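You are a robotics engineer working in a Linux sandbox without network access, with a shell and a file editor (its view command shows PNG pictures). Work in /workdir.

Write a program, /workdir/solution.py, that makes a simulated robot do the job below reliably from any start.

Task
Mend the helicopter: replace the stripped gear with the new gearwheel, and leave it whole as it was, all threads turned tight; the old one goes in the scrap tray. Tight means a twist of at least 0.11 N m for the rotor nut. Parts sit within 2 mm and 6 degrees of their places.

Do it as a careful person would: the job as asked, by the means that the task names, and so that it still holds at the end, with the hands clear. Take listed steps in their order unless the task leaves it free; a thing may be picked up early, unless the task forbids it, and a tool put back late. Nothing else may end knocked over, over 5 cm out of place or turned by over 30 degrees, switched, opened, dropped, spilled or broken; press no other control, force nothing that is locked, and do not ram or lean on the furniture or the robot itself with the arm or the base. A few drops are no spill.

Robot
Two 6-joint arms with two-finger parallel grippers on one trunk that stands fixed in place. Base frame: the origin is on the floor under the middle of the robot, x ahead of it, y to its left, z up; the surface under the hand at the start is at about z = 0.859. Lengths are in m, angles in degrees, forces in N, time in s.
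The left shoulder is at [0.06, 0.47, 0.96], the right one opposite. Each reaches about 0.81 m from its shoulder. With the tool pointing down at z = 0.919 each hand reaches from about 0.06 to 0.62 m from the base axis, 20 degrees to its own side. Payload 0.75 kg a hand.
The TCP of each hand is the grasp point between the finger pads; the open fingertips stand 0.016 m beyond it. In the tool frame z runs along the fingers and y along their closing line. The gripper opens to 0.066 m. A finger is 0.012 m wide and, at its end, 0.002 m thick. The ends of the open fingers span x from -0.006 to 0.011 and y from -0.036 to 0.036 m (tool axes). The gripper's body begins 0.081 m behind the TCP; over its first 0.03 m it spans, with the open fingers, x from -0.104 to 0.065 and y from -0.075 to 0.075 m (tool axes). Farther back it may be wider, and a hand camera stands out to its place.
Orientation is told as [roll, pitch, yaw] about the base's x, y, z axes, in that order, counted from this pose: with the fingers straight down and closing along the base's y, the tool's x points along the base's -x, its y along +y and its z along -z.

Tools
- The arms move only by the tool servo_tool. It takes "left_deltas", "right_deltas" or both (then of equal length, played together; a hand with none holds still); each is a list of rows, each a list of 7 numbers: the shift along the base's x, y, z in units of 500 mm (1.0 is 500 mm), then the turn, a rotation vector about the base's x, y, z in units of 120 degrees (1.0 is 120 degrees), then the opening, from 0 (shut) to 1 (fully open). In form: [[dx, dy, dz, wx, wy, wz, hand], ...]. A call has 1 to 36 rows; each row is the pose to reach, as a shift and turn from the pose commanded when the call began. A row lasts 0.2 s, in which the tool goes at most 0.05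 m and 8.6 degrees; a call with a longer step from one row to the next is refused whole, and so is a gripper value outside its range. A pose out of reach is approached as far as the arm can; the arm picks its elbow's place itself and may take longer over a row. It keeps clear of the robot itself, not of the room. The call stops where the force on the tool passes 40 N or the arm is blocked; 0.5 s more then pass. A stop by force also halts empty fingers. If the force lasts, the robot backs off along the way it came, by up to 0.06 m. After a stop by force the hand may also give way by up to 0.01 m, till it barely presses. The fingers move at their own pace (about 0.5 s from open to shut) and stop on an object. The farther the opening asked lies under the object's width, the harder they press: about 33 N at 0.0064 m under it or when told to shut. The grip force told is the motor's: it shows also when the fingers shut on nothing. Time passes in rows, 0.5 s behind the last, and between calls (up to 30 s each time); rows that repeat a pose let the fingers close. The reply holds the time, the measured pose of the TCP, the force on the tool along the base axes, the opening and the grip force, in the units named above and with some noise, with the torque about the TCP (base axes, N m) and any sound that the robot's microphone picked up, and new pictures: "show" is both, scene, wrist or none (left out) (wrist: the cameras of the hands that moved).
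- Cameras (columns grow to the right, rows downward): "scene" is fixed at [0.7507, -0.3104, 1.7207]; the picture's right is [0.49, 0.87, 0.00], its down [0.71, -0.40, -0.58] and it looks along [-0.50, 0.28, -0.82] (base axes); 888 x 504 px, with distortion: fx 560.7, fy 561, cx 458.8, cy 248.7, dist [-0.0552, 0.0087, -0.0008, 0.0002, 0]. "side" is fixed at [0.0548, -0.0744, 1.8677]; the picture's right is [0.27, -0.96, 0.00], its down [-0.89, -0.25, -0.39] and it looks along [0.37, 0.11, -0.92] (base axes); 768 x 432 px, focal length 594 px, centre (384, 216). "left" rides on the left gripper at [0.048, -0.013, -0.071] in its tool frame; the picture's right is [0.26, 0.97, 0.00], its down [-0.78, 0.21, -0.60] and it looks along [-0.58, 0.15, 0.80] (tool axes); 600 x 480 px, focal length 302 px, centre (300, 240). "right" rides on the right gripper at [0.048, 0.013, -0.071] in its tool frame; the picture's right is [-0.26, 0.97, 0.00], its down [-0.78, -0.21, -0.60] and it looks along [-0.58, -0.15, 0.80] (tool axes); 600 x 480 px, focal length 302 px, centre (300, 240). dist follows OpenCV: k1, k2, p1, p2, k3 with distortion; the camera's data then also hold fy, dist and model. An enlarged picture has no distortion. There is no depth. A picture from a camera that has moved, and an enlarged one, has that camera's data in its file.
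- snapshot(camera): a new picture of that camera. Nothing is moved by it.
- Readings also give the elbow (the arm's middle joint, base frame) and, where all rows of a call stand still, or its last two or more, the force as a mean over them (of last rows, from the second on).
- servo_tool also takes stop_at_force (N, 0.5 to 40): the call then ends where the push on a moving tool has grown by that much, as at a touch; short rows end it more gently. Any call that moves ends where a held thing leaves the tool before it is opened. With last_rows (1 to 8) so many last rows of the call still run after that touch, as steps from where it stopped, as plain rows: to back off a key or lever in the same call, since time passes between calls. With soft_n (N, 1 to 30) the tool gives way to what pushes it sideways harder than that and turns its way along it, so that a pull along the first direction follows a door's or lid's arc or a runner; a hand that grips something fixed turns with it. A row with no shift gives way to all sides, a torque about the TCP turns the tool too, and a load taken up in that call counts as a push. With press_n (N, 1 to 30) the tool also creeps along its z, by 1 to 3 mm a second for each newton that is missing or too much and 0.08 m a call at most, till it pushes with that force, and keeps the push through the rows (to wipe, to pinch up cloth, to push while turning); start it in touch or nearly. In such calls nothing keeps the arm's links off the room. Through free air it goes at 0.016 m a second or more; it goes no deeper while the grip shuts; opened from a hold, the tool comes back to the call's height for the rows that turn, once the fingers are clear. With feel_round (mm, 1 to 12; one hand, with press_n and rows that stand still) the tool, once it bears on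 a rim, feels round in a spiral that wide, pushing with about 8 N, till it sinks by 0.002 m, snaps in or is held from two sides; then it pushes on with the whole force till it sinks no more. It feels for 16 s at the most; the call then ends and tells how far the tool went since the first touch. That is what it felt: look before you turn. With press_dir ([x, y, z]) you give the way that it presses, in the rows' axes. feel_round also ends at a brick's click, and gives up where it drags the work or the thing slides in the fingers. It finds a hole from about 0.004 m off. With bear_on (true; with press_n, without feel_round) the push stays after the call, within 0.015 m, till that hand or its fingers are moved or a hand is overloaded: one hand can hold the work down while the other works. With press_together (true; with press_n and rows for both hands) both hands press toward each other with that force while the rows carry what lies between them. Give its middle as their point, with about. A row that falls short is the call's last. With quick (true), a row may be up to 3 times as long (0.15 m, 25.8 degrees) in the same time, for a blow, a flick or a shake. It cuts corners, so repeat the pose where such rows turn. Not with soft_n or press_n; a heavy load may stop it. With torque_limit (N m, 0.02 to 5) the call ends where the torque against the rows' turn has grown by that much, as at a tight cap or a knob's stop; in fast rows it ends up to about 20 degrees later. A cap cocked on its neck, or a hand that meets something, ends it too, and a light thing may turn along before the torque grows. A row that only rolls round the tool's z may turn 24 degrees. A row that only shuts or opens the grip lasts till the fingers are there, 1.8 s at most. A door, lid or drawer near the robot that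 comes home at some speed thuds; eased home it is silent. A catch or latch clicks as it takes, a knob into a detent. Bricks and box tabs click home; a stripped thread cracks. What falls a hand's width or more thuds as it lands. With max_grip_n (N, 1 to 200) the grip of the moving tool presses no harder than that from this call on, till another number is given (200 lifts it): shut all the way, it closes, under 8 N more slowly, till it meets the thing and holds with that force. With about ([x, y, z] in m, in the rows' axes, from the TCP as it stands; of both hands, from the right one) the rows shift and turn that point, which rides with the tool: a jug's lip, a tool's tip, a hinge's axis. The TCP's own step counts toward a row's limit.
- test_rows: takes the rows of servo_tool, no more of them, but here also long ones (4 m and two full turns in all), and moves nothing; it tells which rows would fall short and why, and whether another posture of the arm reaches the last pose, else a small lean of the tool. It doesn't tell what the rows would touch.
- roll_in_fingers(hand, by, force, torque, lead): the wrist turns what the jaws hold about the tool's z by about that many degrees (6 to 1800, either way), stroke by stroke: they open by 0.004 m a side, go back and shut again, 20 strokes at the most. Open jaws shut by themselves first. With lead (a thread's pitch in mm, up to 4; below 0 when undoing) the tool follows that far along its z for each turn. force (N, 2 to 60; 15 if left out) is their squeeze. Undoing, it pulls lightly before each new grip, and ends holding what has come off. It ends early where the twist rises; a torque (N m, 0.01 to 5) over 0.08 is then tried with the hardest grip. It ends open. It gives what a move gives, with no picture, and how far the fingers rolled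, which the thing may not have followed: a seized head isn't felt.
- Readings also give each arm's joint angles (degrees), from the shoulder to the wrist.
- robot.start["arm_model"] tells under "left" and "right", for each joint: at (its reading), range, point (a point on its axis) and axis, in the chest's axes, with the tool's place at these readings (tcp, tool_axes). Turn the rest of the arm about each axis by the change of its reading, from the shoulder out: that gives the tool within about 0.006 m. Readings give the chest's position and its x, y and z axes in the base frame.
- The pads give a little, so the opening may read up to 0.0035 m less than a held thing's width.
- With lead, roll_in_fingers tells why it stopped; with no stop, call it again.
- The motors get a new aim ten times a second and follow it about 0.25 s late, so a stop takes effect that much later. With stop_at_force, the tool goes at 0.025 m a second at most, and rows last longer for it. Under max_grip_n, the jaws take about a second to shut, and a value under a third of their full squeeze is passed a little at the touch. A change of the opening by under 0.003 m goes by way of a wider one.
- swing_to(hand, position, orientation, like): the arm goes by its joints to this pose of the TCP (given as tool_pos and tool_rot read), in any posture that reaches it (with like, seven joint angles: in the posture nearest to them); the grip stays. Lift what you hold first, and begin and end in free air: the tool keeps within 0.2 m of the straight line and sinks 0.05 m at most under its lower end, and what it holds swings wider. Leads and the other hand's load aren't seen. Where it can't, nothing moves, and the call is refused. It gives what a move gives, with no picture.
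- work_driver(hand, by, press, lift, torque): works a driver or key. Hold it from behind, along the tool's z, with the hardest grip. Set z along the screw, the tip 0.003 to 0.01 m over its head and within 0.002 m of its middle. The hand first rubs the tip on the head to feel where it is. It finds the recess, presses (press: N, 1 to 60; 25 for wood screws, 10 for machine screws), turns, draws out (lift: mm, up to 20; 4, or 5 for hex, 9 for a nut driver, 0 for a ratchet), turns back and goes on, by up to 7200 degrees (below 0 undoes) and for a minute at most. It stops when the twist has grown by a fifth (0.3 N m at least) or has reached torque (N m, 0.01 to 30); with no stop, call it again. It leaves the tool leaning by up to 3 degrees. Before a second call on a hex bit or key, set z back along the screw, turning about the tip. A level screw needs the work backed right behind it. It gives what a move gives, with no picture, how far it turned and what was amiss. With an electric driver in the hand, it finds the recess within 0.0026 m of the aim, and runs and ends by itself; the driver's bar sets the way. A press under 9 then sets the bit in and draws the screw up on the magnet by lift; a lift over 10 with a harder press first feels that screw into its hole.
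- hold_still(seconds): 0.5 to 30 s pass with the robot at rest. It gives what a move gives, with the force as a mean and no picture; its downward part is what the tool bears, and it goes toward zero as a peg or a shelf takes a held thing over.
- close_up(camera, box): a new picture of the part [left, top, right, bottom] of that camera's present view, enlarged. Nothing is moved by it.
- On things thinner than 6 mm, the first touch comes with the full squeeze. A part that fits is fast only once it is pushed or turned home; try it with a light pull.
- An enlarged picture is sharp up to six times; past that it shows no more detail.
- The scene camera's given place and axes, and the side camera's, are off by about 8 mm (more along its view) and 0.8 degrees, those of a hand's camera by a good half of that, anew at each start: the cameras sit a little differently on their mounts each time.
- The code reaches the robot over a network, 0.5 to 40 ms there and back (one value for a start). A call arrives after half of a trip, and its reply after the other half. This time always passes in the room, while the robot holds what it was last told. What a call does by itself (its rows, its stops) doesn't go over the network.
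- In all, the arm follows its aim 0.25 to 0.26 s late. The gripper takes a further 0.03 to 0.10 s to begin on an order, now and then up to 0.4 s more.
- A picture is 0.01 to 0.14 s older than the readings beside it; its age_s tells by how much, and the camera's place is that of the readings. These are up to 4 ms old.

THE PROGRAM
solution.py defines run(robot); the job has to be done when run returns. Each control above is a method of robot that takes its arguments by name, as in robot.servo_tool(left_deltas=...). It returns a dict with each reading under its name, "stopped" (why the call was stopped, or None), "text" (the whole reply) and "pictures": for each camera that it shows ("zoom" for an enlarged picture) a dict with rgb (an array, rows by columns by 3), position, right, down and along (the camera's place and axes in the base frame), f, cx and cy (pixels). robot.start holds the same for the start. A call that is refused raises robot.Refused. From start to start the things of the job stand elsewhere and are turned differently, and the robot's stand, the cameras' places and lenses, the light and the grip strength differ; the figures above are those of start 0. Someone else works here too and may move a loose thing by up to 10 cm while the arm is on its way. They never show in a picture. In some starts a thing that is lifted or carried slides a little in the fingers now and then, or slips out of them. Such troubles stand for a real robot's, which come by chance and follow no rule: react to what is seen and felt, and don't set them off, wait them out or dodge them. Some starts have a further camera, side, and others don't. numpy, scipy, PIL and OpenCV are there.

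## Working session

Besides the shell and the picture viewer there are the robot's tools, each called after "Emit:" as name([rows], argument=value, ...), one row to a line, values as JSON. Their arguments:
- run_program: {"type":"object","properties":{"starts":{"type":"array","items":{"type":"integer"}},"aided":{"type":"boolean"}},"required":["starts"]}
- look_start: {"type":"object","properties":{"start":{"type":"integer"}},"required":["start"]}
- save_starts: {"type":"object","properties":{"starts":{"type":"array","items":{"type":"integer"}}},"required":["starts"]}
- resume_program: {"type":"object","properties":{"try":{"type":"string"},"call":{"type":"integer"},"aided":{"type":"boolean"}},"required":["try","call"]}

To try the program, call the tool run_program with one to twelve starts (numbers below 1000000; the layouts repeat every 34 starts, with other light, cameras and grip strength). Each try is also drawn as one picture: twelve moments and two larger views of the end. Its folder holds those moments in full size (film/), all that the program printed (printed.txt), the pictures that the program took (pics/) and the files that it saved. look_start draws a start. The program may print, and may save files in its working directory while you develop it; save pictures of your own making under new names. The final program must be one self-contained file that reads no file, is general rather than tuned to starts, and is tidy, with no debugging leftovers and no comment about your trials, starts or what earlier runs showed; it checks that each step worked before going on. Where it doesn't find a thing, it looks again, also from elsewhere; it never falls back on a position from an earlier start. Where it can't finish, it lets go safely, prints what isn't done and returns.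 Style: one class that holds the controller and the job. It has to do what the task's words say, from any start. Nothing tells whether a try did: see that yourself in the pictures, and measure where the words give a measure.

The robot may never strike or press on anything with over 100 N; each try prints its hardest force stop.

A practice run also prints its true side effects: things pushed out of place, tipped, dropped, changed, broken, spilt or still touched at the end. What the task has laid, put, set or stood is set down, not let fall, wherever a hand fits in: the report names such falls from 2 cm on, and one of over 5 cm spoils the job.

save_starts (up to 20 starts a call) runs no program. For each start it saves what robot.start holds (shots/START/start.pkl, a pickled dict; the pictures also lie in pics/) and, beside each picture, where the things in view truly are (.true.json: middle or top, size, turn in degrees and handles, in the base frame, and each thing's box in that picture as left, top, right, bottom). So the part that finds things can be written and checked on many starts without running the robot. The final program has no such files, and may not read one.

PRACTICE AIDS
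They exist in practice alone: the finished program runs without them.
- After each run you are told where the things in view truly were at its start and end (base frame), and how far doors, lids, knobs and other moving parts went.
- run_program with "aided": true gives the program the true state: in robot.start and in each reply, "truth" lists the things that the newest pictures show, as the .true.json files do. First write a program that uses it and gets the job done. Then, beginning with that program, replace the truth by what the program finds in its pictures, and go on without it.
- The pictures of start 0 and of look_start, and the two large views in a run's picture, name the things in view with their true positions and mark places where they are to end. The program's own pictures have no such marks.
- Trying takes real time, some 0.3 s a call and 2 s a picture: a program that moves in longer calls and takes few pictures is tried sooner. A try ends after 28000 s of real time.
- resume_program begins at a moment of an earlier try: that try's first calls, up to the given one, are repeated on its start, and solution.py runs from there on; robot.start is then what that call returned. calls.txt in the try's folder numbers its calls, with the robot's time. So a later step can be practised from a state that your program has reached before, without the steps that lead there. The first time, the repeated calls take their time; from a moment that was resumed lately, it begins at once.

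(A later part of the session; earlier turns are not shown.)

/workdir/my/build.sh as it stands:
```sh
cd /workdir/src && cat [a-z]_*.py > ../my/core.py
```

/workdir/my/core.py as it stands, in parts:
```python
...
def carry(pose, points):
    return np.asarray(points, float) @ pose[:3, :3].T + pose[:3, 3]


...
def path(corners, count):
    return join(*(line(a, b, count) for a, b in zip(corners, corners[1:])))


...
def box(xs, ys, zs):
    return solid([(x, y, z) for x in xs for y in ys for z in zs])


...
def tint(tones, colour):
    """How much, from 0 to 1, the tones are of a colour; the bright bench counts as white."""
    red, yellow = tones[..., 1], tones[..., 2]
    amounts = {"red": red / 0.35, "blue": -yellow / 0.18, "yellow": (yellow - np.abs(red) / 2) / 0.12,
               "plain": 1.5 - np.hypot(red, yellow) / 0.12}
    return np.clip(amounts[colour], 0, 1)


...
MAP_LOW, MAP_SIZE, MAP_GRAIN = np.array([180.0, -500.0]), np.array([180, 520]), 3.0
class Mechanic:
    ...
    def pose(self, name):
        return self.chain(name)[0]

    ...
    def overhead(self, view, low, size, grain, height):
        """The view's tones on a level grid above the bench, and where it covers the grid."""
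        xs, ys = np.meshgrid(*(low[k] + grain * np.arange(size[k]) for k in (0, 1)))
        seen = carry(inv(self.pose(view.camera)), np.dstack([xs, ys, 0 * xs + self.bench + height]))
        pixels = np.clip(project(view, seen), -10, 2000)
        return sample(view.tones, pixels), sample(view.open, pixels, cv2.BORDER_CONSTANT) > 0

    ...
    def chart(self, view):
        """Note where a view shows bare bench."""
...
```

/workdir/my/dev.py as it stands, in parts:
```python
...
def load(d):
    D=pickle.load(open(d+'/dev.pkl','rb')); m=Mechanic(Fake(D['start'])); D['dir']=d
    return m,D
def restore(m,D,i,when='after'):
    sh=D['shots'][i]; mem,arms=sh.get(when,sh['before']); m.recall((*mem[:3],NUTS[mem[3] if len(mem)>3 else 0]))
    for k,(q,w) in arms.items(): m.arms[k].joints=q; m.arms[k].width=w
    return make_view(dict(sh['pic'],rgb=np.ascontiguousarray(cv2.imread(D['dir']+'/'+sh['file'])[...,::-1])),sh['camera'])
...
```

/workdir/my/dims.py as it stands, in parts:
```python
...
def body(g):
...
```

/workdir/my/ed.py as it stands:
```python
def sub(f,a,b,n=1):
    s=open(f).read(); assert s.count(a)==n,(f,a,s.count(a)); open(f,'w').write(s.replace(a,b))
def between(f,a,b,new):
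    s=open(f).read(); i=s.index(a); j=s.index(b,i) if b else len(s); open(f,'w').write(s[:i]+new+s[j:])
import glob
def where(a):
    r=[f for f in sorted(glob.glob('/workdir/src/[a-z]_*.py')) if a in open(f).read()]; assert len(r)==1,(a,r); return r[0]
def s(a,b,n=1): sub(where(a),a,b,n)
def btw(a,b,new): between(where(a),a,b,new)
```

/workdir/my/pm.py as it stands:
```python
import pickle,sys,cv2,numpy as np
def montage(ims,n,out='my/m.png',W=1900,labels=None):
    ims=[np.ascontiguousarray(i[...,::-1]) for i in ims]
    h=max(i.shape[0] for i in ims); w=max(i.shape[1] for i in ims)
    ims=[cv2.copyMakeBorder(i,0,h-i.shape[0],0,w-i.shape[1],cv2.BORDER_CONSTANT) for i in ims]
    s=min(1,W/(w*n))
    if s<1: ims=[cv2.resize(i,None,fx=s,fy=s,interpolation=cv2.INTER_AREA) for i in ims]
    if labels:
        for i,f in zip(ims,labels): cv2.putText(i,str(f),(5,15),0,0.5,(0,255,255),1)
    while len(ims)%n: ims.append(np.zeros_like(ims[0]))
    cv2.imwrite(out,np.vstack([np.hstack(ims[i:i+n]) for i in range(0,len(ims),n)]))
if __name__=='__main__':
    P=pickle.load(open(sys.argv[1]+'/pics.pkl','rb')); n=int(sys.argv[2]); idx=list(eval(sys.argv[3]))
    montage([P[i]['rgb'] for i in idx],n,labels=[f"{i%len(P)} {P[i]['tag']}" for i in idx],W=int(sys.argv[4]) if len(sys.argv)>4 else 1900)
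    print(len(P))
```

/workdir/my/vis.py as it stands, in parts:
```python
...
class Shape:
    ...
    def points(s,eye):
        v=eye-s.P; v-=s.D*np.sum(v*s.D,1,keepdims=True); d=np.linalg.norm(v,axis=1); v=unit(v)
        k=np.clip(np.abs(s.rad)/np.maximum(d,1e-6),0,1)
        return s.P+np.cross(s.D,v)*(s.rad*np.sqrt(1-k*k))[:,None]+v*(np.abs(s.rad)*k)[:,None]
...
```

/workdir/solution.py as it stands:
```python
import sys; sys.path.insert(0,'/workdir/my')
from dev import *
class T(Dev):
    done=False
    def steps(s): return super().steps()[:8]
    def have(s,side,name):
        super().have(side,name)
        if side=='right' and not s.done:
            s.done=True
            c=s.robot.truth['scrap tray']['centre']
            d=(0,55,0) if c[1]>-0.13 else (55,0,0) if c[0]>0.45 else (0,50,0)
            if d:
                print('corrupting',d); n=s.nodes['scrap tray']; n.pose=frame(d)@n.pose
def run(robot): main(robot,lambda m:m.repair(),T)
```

View /workdir/my/m1.png

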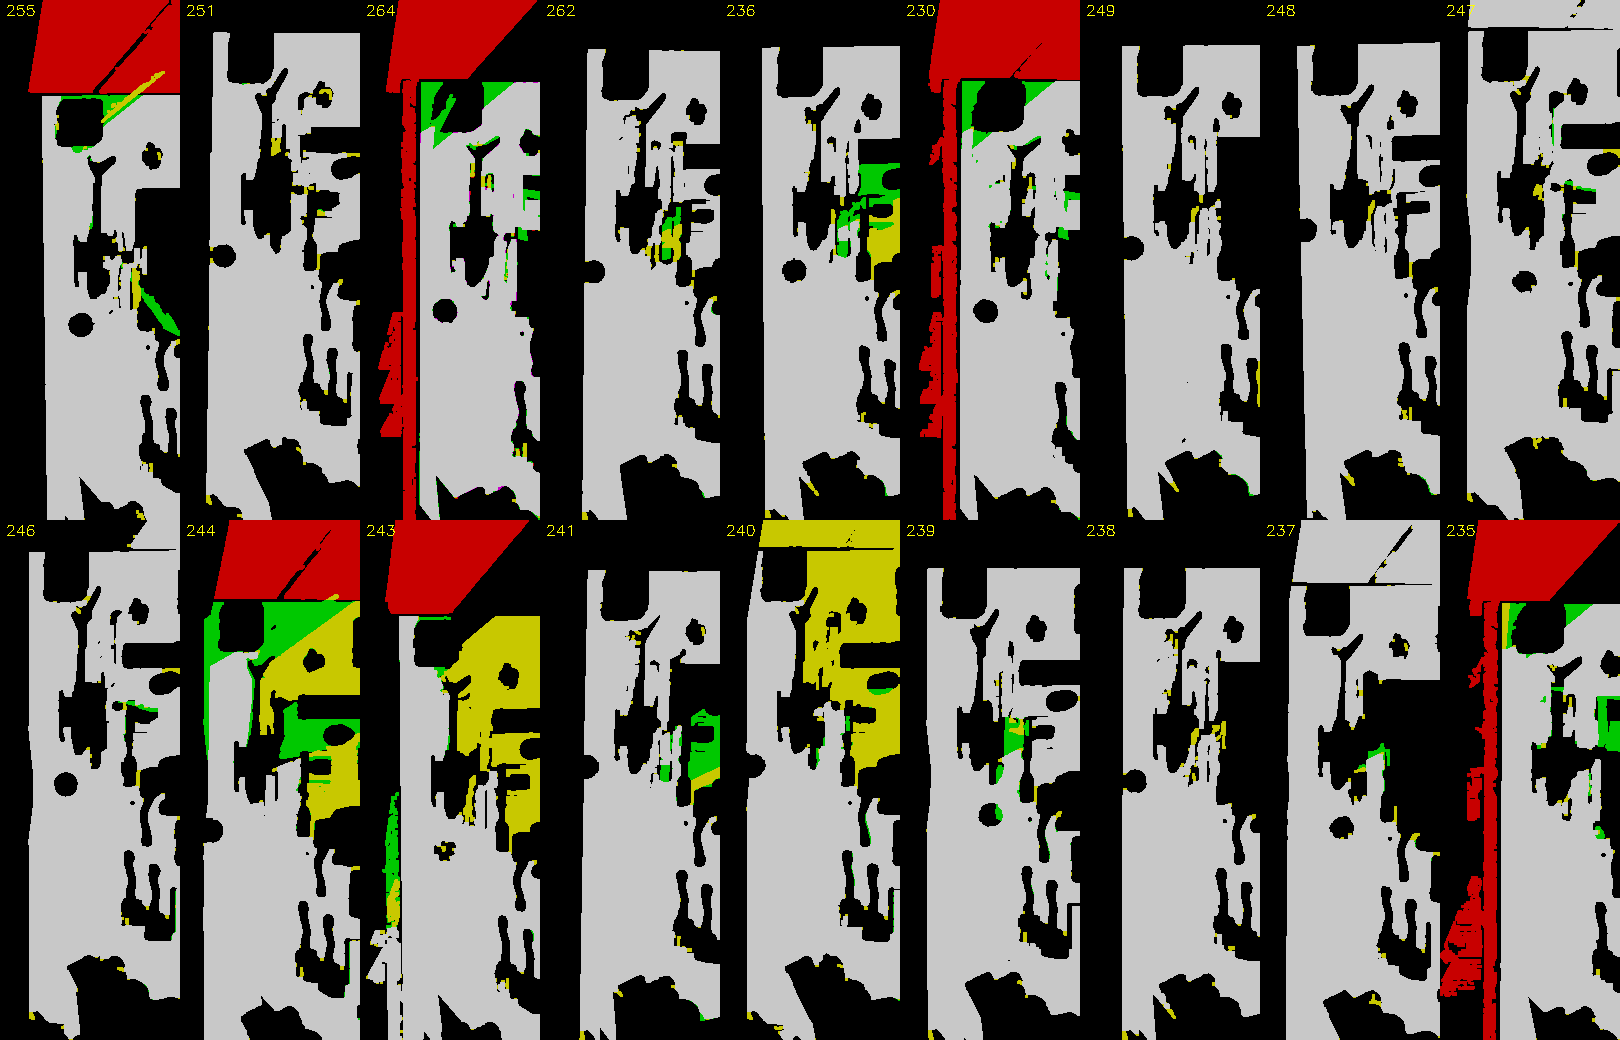

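View /workdir/my/m.png

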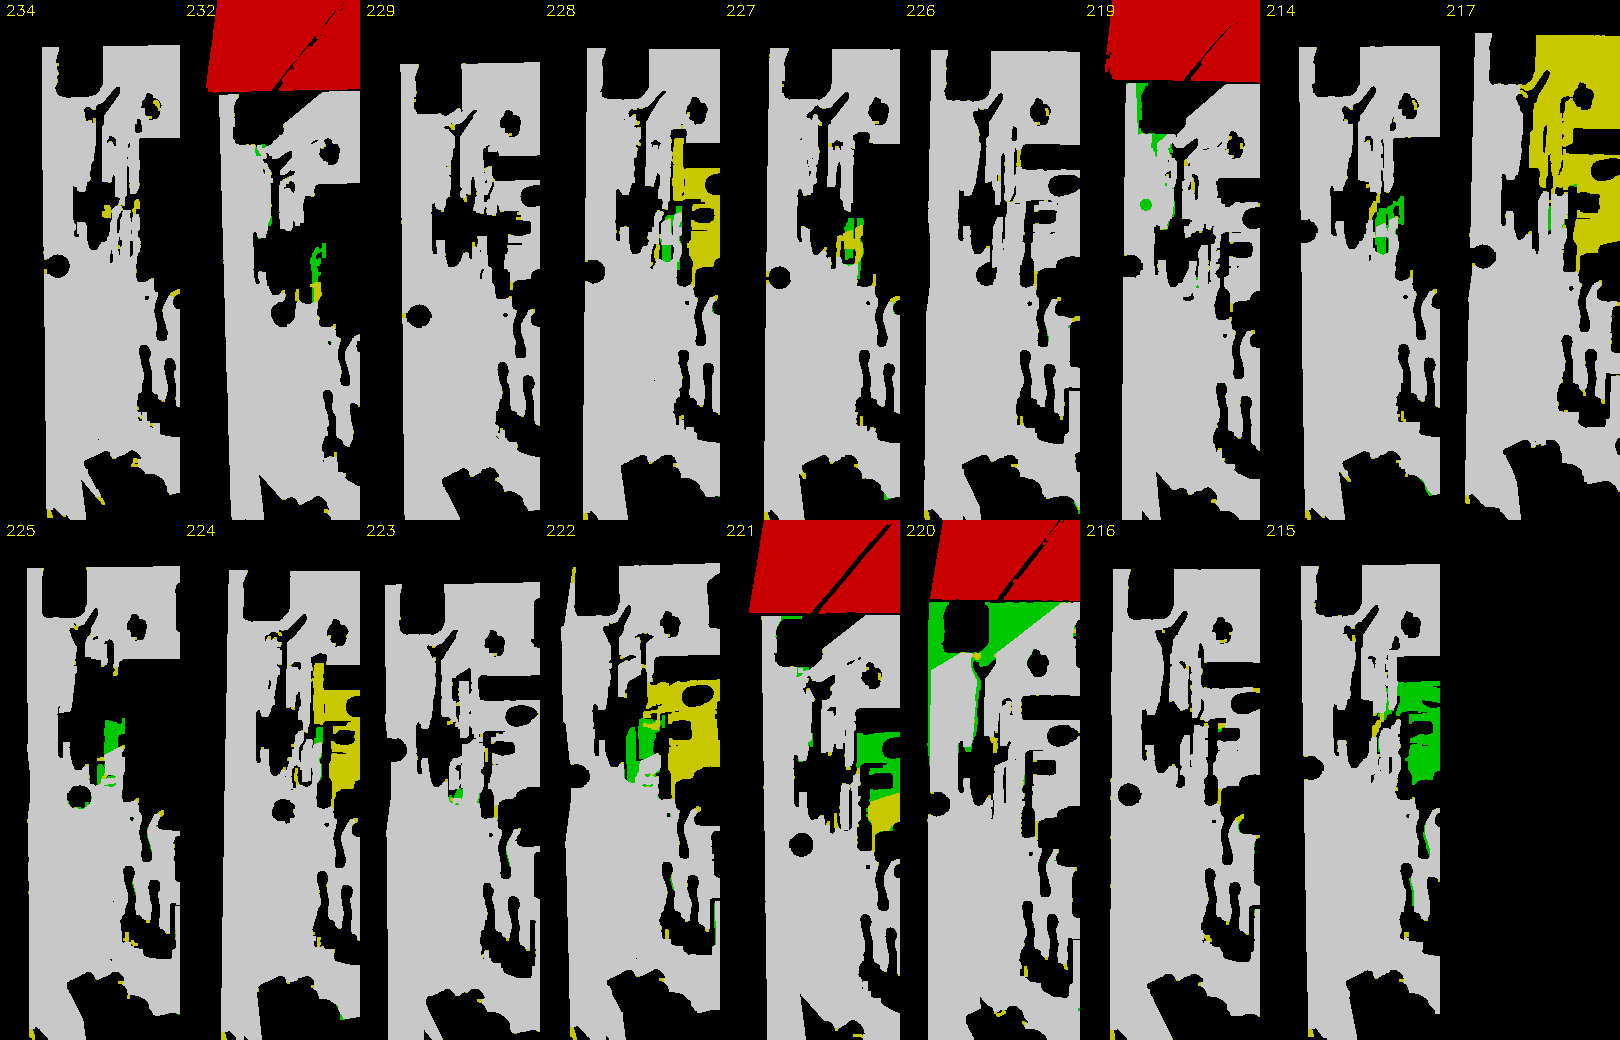

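```bash
cd /workdir/my; cp -r ../src src_v7; python3 - <<'E'
from ed import *
btw('    def chart(self, view):',None,'''    def chart(self, view):
        """Note where a view shows bare bench: plain patches that run on from round the helicopter."""
        tones, covered = self.overhead(view, MAP_LOW, MAP_SIZE, MAP_GRAIN, 0)
        slope = norm(np.dstack([cv2.Sobel(tones, -1, 1, 0), cv2.Sobel(tones, -1, 0, 1)]), axis=2) / 8
        plain = covered & (slope < 0.045) & (tones[..., 0] > -0.9) & (tint(tones, "plain") > 0.2)
        plain = cv2.morphologyEx(plain.astype(np.uint8), cv2.MORPH_OPEN, np.ones((3, 3)))
        patches, known = cv2.connectedComponents(plain, connectivity=4)[1], self.bare.astype(np.uint8)
        mark(known, carry(self.home, box((-60, 60), (-300, 220), (0, 1)).solids[0].corners), 1)
        self.bare |= np.isin(patches - 1, np.flatnonzero(np.bincount(patches[known > 0])[1:] > 150))
''')
s('''                    cells = (carry(self.pose(other), body.corners)[:, :2] - MAP_LOW) / MAP_GRAIN
                    cv2.fillConvexPoly(bare, cv2.convexHull(cells.round().astype(np.int32)), 0)
''','''                    mark(bare, carry(self.pose(other), body.corners), 0)
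''')
s('''np.array([180, 520]), 3.0

''','''np.array([180, 520]), 3.0


def mark(chart, points, value):
    """Set the cells of a map of the bench that lie under the hull of the points."""
    cells = ((points[:, :2] - MAP_LOW) / MAP_GRAIN).round().astype(np.int32)
    cv2.fillConvexPoly(chart, cv2.convexHull(cells), value)

''')
s('''box((-60, 60), (-300, 220), (0, 1)).solids[0].corners''','''list(product((-60, 60), (-300, 220), [0]))''')
s('''        ground = about.bulk
''','''        if side == "right":  # past the tray the bench ends
            cost += 1e3 * (places[:, 1] < self.pose("scrap tray")[1, 3])
        ground = about.bulk
''')
E
bash build.sh
cat > chart4.py <<'E'
from dev import *
from pm import montage
import glob
seen=set(); ims=[];labs=[]
for d in sorted(glob.glob('/workdir/runs/*/dev.pkl'))[::-1]:
    if int(d.split('/')[-2][:3])<31: continue
    n=d.split('/')[-2].split('start')[1]
    if n in seen: continue
    m,D=load(os.path.dirname(d))
    if 'bare' not in D: continue
    idx=[i for i,s in enumerate(D['shots']) if s['tag'].startswith('get_ready') and s['camera']=='left camera' and 'after' not in s][:7]
    if not idx: continue
    seen.add(n)
    for i in idx:
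        v=restore(m,D,i,'before'); m.home=m.pose('helicopter'); m.bench=m.home[2,3]; m.chart(v)
    ims.append(np.dstack([D['bare']*200,m.bare*200,m.bare*D['bare']*200]).astype(np.uint8)); labs.append(n)
ims=[cv2.resize(i,None,fx=.7,fy=.7,interpolation=cv2.INTER_AREA) for i in ims]
montage(ims,12,out='/workdir/my/m.png',labels=labs)
E
python3 chart4.py
```

```text
(no output)
```

View /workdir/my/m.png

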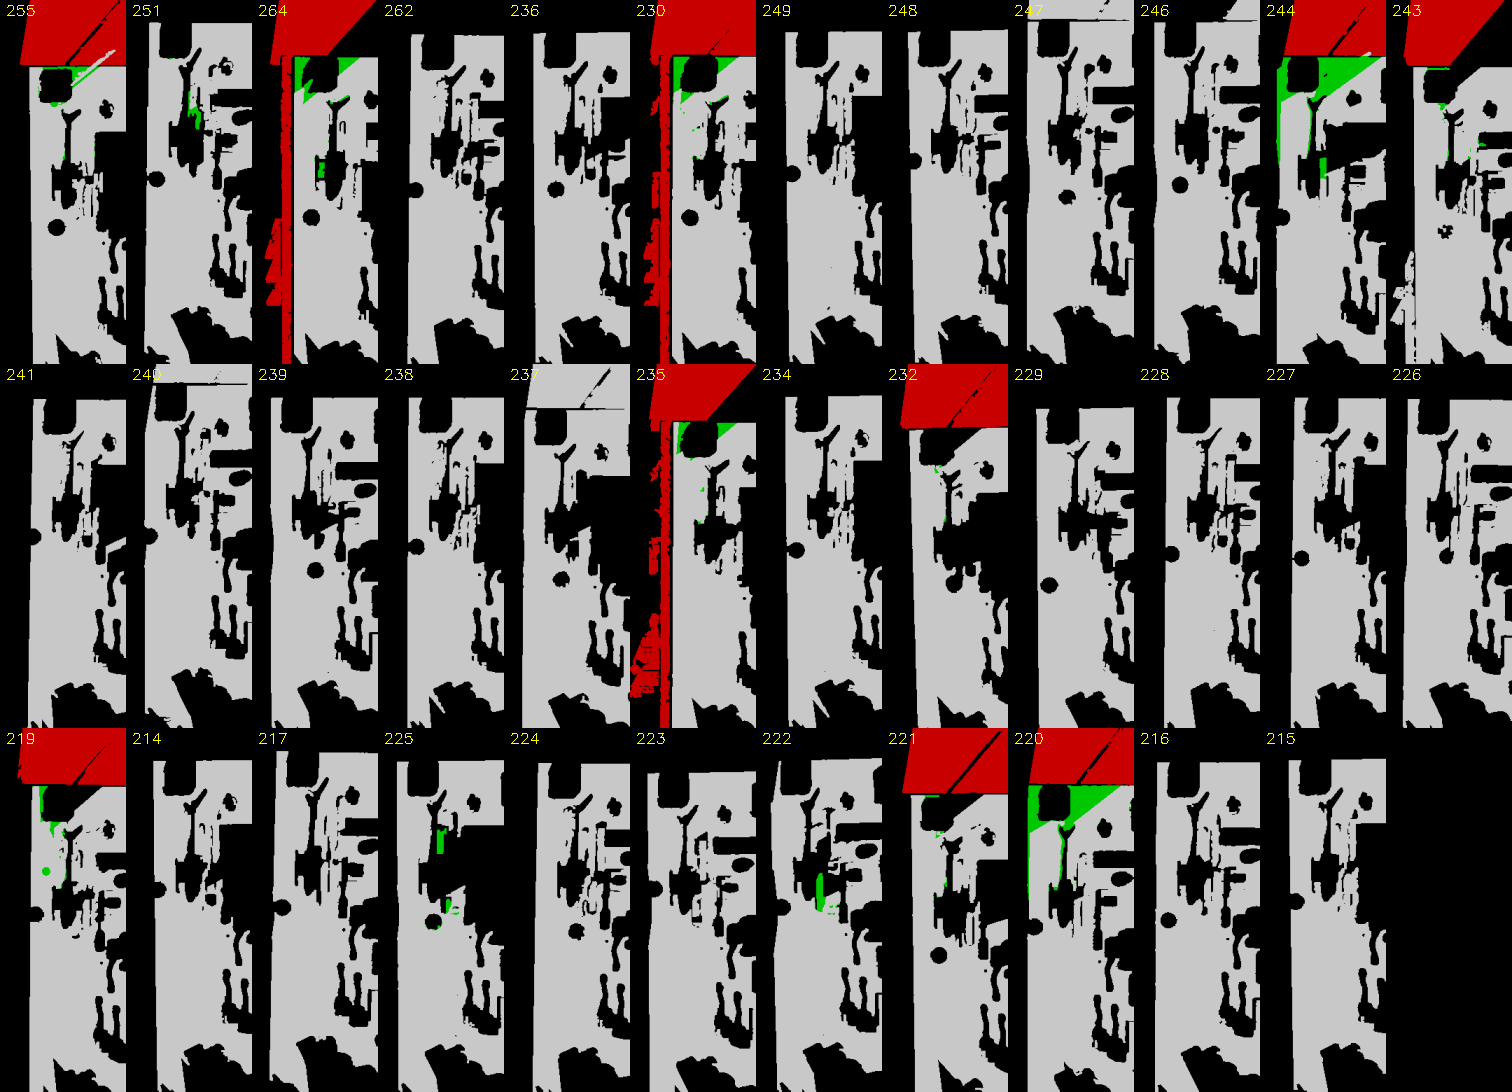

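Emit:
run_program(starts=[255], aided=true)

```text
start 255: the program ran to its end; ended at 589 s after 323 calls; force stops 0; side effects: none; picture: runs/044_start255/film.png
truly, at the start (base frame, m): gearwheel middle [0.42, 0.48, 0.876], turned -146.0 degrees; bearing bridge middle [0.448, 0.27, 0.945], turned -90.0 degrees; swashplate middle [0.448, 0.27, 0.961], turned -90.0 degrees; rotor head middle [0.448, 0.27, 0.985], turned -90.0 degrees; rotor nut middle [0.448, 0.27, 1.006], turned -90.0 degrees; stripped gear middle [0.448, 0.27, 0.928], turned -90.0 degrees; scrap tray top [0.413, -0.115, 0.872], turned -90.0 degrees; model helicopter middle [0.448, 0.192, 0.938], turned -90.0 degrees; nut driver middle [0.605, 0.42, 0.877], turned 180.0 degrees; speed controller board middle [0.64, 0.29, 0.882], turned -90.0 degrees; flight battery middle [0.665, 0.491, 0.883], turned 91.0 degrees
truly, at the end (base frame, m): gearwheel middle [0.42, 0.48, 0.876], turned -146.0 degrees; bearing bridge middle [0.553, 0.607, 0.875], turned 90.0 degrees; swashplate middle [0.417, 0.569, 0.877], turned 0.0 degrees; rotor head middle [0.482, 0.702, 0.883], turned 90.0 degrees; rotor nut middle [0.537, 0.5, 0.874], turned -33.0 degrees; stripped gear middle [0.412, -0.111, 0.88], turned -152.0 degrees; scrap tray top [0.412, -0.111, 0.872], turned -92.0 degrees; model helicopter middle [0.443, 0.19, 0.938], turned -90.0 degrees; nut driver middle [0.605, 0.42, 0.877], turned 180.0 degrees
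truly, parts that move: temperature dial turns from 0 (shut) to 240 (open) degrees: 0 at the start, 0 to 0 on the way, 0 at the end; pitch stick turns from 0 (shut) to 27 (open) degrees: -0 at the start, -0 to -0 on the way, -0 at the end; soldering station switch turns from -12 (shut) to 12 (open) degrees: -12 at the start, -12 to -12 on the way, -12 at the end; tape measure hook slides from 0 (shut) to 50 (open) mm: -0 at the start, -0 to -0 on the way, -0 at the end; throttle stick turns from -27 (shut) to 27 (open) degrees: -27 at the start, -27 to -27 on the way, -27 at the end; roll gimbal turns from 0 (shut) to 25 (open) degrees: 0 at the start, 0 to 0 on the way, 0 at the end; transmitter power switch turns from -12 (shut) to 12 (open) degrees: -12 at the start, -12 to -12 on the way, -12 at the end; yaw gimbal turns from 0 (shut) to 25 (open) degrees: 0 at the start, 0 to 0 on the way, 0 at the end
corrupting (0, 55, 0)
Trying again: something is in the way of the old gear.
The helicopter is mended.
```

```bash
cd /workdir; bash my/build.sh; cp my/core.py my/core_v8.py; cp my/core.py solution.py; python3 -c "import ast;ast.parse(open('solution.py').read())"; awk 'length>120' solution.py | wc -l; grep -nE "open\(|pickle|truth|sys\.|import " solution.py; diff my/core_v6.py solution.py; ls runs | tail -3
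```

```text
0
5:from itertools import product
6:from types import SimpleNamespace
8:import cv2
9:import numpy as np
10:from numpy.linalg import inv, norm, solve
11:from scipy.spatial import ConvexHull
12:from scipy.spatial.transform import Rotation
500a501,506
> def mark(chart, points, value):
>     """Set the cells of a map of the bench that lie under the hull of the points."""
>     cells = ((points[:, :2] - MAP_LOW) / MAP_GRAIN).round().astype(np.int32)
>     cv2.fillConvexPoly(chart, cv2.convexHull(cells), value)
> 
> 
957a964,965
>         if self.load(self.working):  # the search leads out over the bench's edge
>             self.put_aside(self.working)
1015c1023
<         """Note where a view shows bare bench."""
---
>         """Note where a view shows bare bench: plain patches that run on from round the helicopter."""
1020,1023c1028,1030
<         count, patches = cv2.connectedComponents(plain, connectivity=4)
<         if count > 1:
<             known = np.flatnonzero(np.bincount(patches[self.bare], minlength=count)[1:] > 150)
<             self.bare |= np.isin(patches - 1, [*known, np.bincount(patches.ravel())[1:].argmax()])
---
>         patches, known = cv2.connectedComponents(plain, connectivity=4)[1], self.bare.astype(np.uint8)
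>         mark(known, carry(self.home, list(product((-60, 60), (-300, 220), [0]))), 1)
>         self.bare |= np.isin(patches - 1, np.flatnonzero(np.bincount(patches[known > 0])[1:] > 150))
1365,1366c1372
<                     cells = (carry(self.pose(other), body.corners)[:, :2] - MAP_LOW) / MAP_GRAIN
<                     cv2.fillConvexPoly(bare, cv2.convexHull(cells.round().astype(np.int32)), 0)
---
>                     mark(bare, carry(self.pose(other), body.corners), 0)
1390a1397,1398
>         if side == "right":  # past the tray the bench ends
>             cost += 1e3 * (places[:, 1] < self.pose("scrap tray")[1, 3])
1413,1426c1421,1431
<     def set_down(self, side, name, spot, target=None):
<         """Carry a held part to spot(), which may go by the latest estimate of a target, and leave it there."""
<         self.travel(side, self.holding(name, spot()))
<         if target:
<             self.look(side, target)
<         self.lower(side, name, spot, target)
< 
<     def lower(self, side, name, spot, target=None):
<         """Lower a held part until it or the fingertips touch down, let go, and see that it stays."""
<         self.glide(side, self.holding(name, raised(spot(), 34 if target else 14)))
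<         self.look(side, target)
<         floor = spot()[2, 3]
<         stilts = max(0, floor - carry(self.holding(name, spot()), FINGERTIP)[2])
<         self.glide(side, self.holding(name, raised(spot(), stilts - 3)), pace=1.5, free=False)
---
>     def set_down(self, side, name, spot, rim=0):
>         self.travel(side, self.holding(name, spot))
>         self.lower(side, name, spot, rim)
> 
>     def lower(self, side, name, spot, rim=0):
>         """Lower a held part past any rim until it or the fingertips touch down, let go, and see that it stays."""
>         self.glide(side, self.holding(name, raised(spot, rim + 14)))
>         self.look(side)
>         floor = spot[2, 3]
>         stilts = max(0, floor - carry(self.holding(name, spot), FINGERTIP)[2])
>         self.glide(side, self.holding(name, raised(spot, stilts - 3)), pace=1.5, free=False)
1428c1433
<             cell = (spot()[:2, 3] - MAP_LOW) / MAP_GRAIN
---
>             cell = (spot[:2, 3] - MAP_LOW) / MAP_GRAIN
1439c1444
<         self.set_down("left", "nut", lambda: spot)
---
>         self.set_down("left", "nut", spot)
1448c1453
<             self.lower("left", "nut", lambda: spot @ tipped(90 + TIPPING[0] - TIPPING[1], after.middle, after.middle))
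---
>             self.lower("left", "nut", spot @ tipped(90 + TIPPING[0] - TIPPING[1], after.middle, after.middle))
1641,1642c1646
<         spot = self.choose_spot(side, name, shared or side == "right")
<         self.set_down(side, name, lambda: spot)
---
>         self.set_down(side, name, self.choose_spot(side, name, shared))
1697,1699c1701,1705
<         if not any(map(self.load, SIDES)):
<             self.employ("right")
<             self.find("scrap tray")
---
>         """The held gear hides the tray, so the empty hand looks at it before and after."""
>         if self.load(self.working):
>             self.put_aside(self.working, shared=self.working == "left")
>         self.employ("right")
>         self.find("scrap tray")
1701,1705c1707,1710
<         floor = frame((0, 0, TRAY_FLOOR))
<         degrees = self.easiest_turn("right", "old gear", self.pose("scrap tray") @ floor,
<                                     self.surroundings("old gear", "scrap tray"))
<         self.set_down("right", "old gear", lambda: self.pose("scrap tray") @ floor @ upright(degrees=degrees),
<                       "scrap tray")
---
>         floor = raised(self.pose("scrap tray"), TRAY_FLOOR)
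>         degrees = self.easiest_turn("right", "old gear", floor, self.surroundings("old gear", "scrap tray"))
>         self.set_down("right", "old gear", floor @ upright(degrees=degrees), rim=22)
>         self.find("scrap tray")
043_start251
043_start255
044_start255
```

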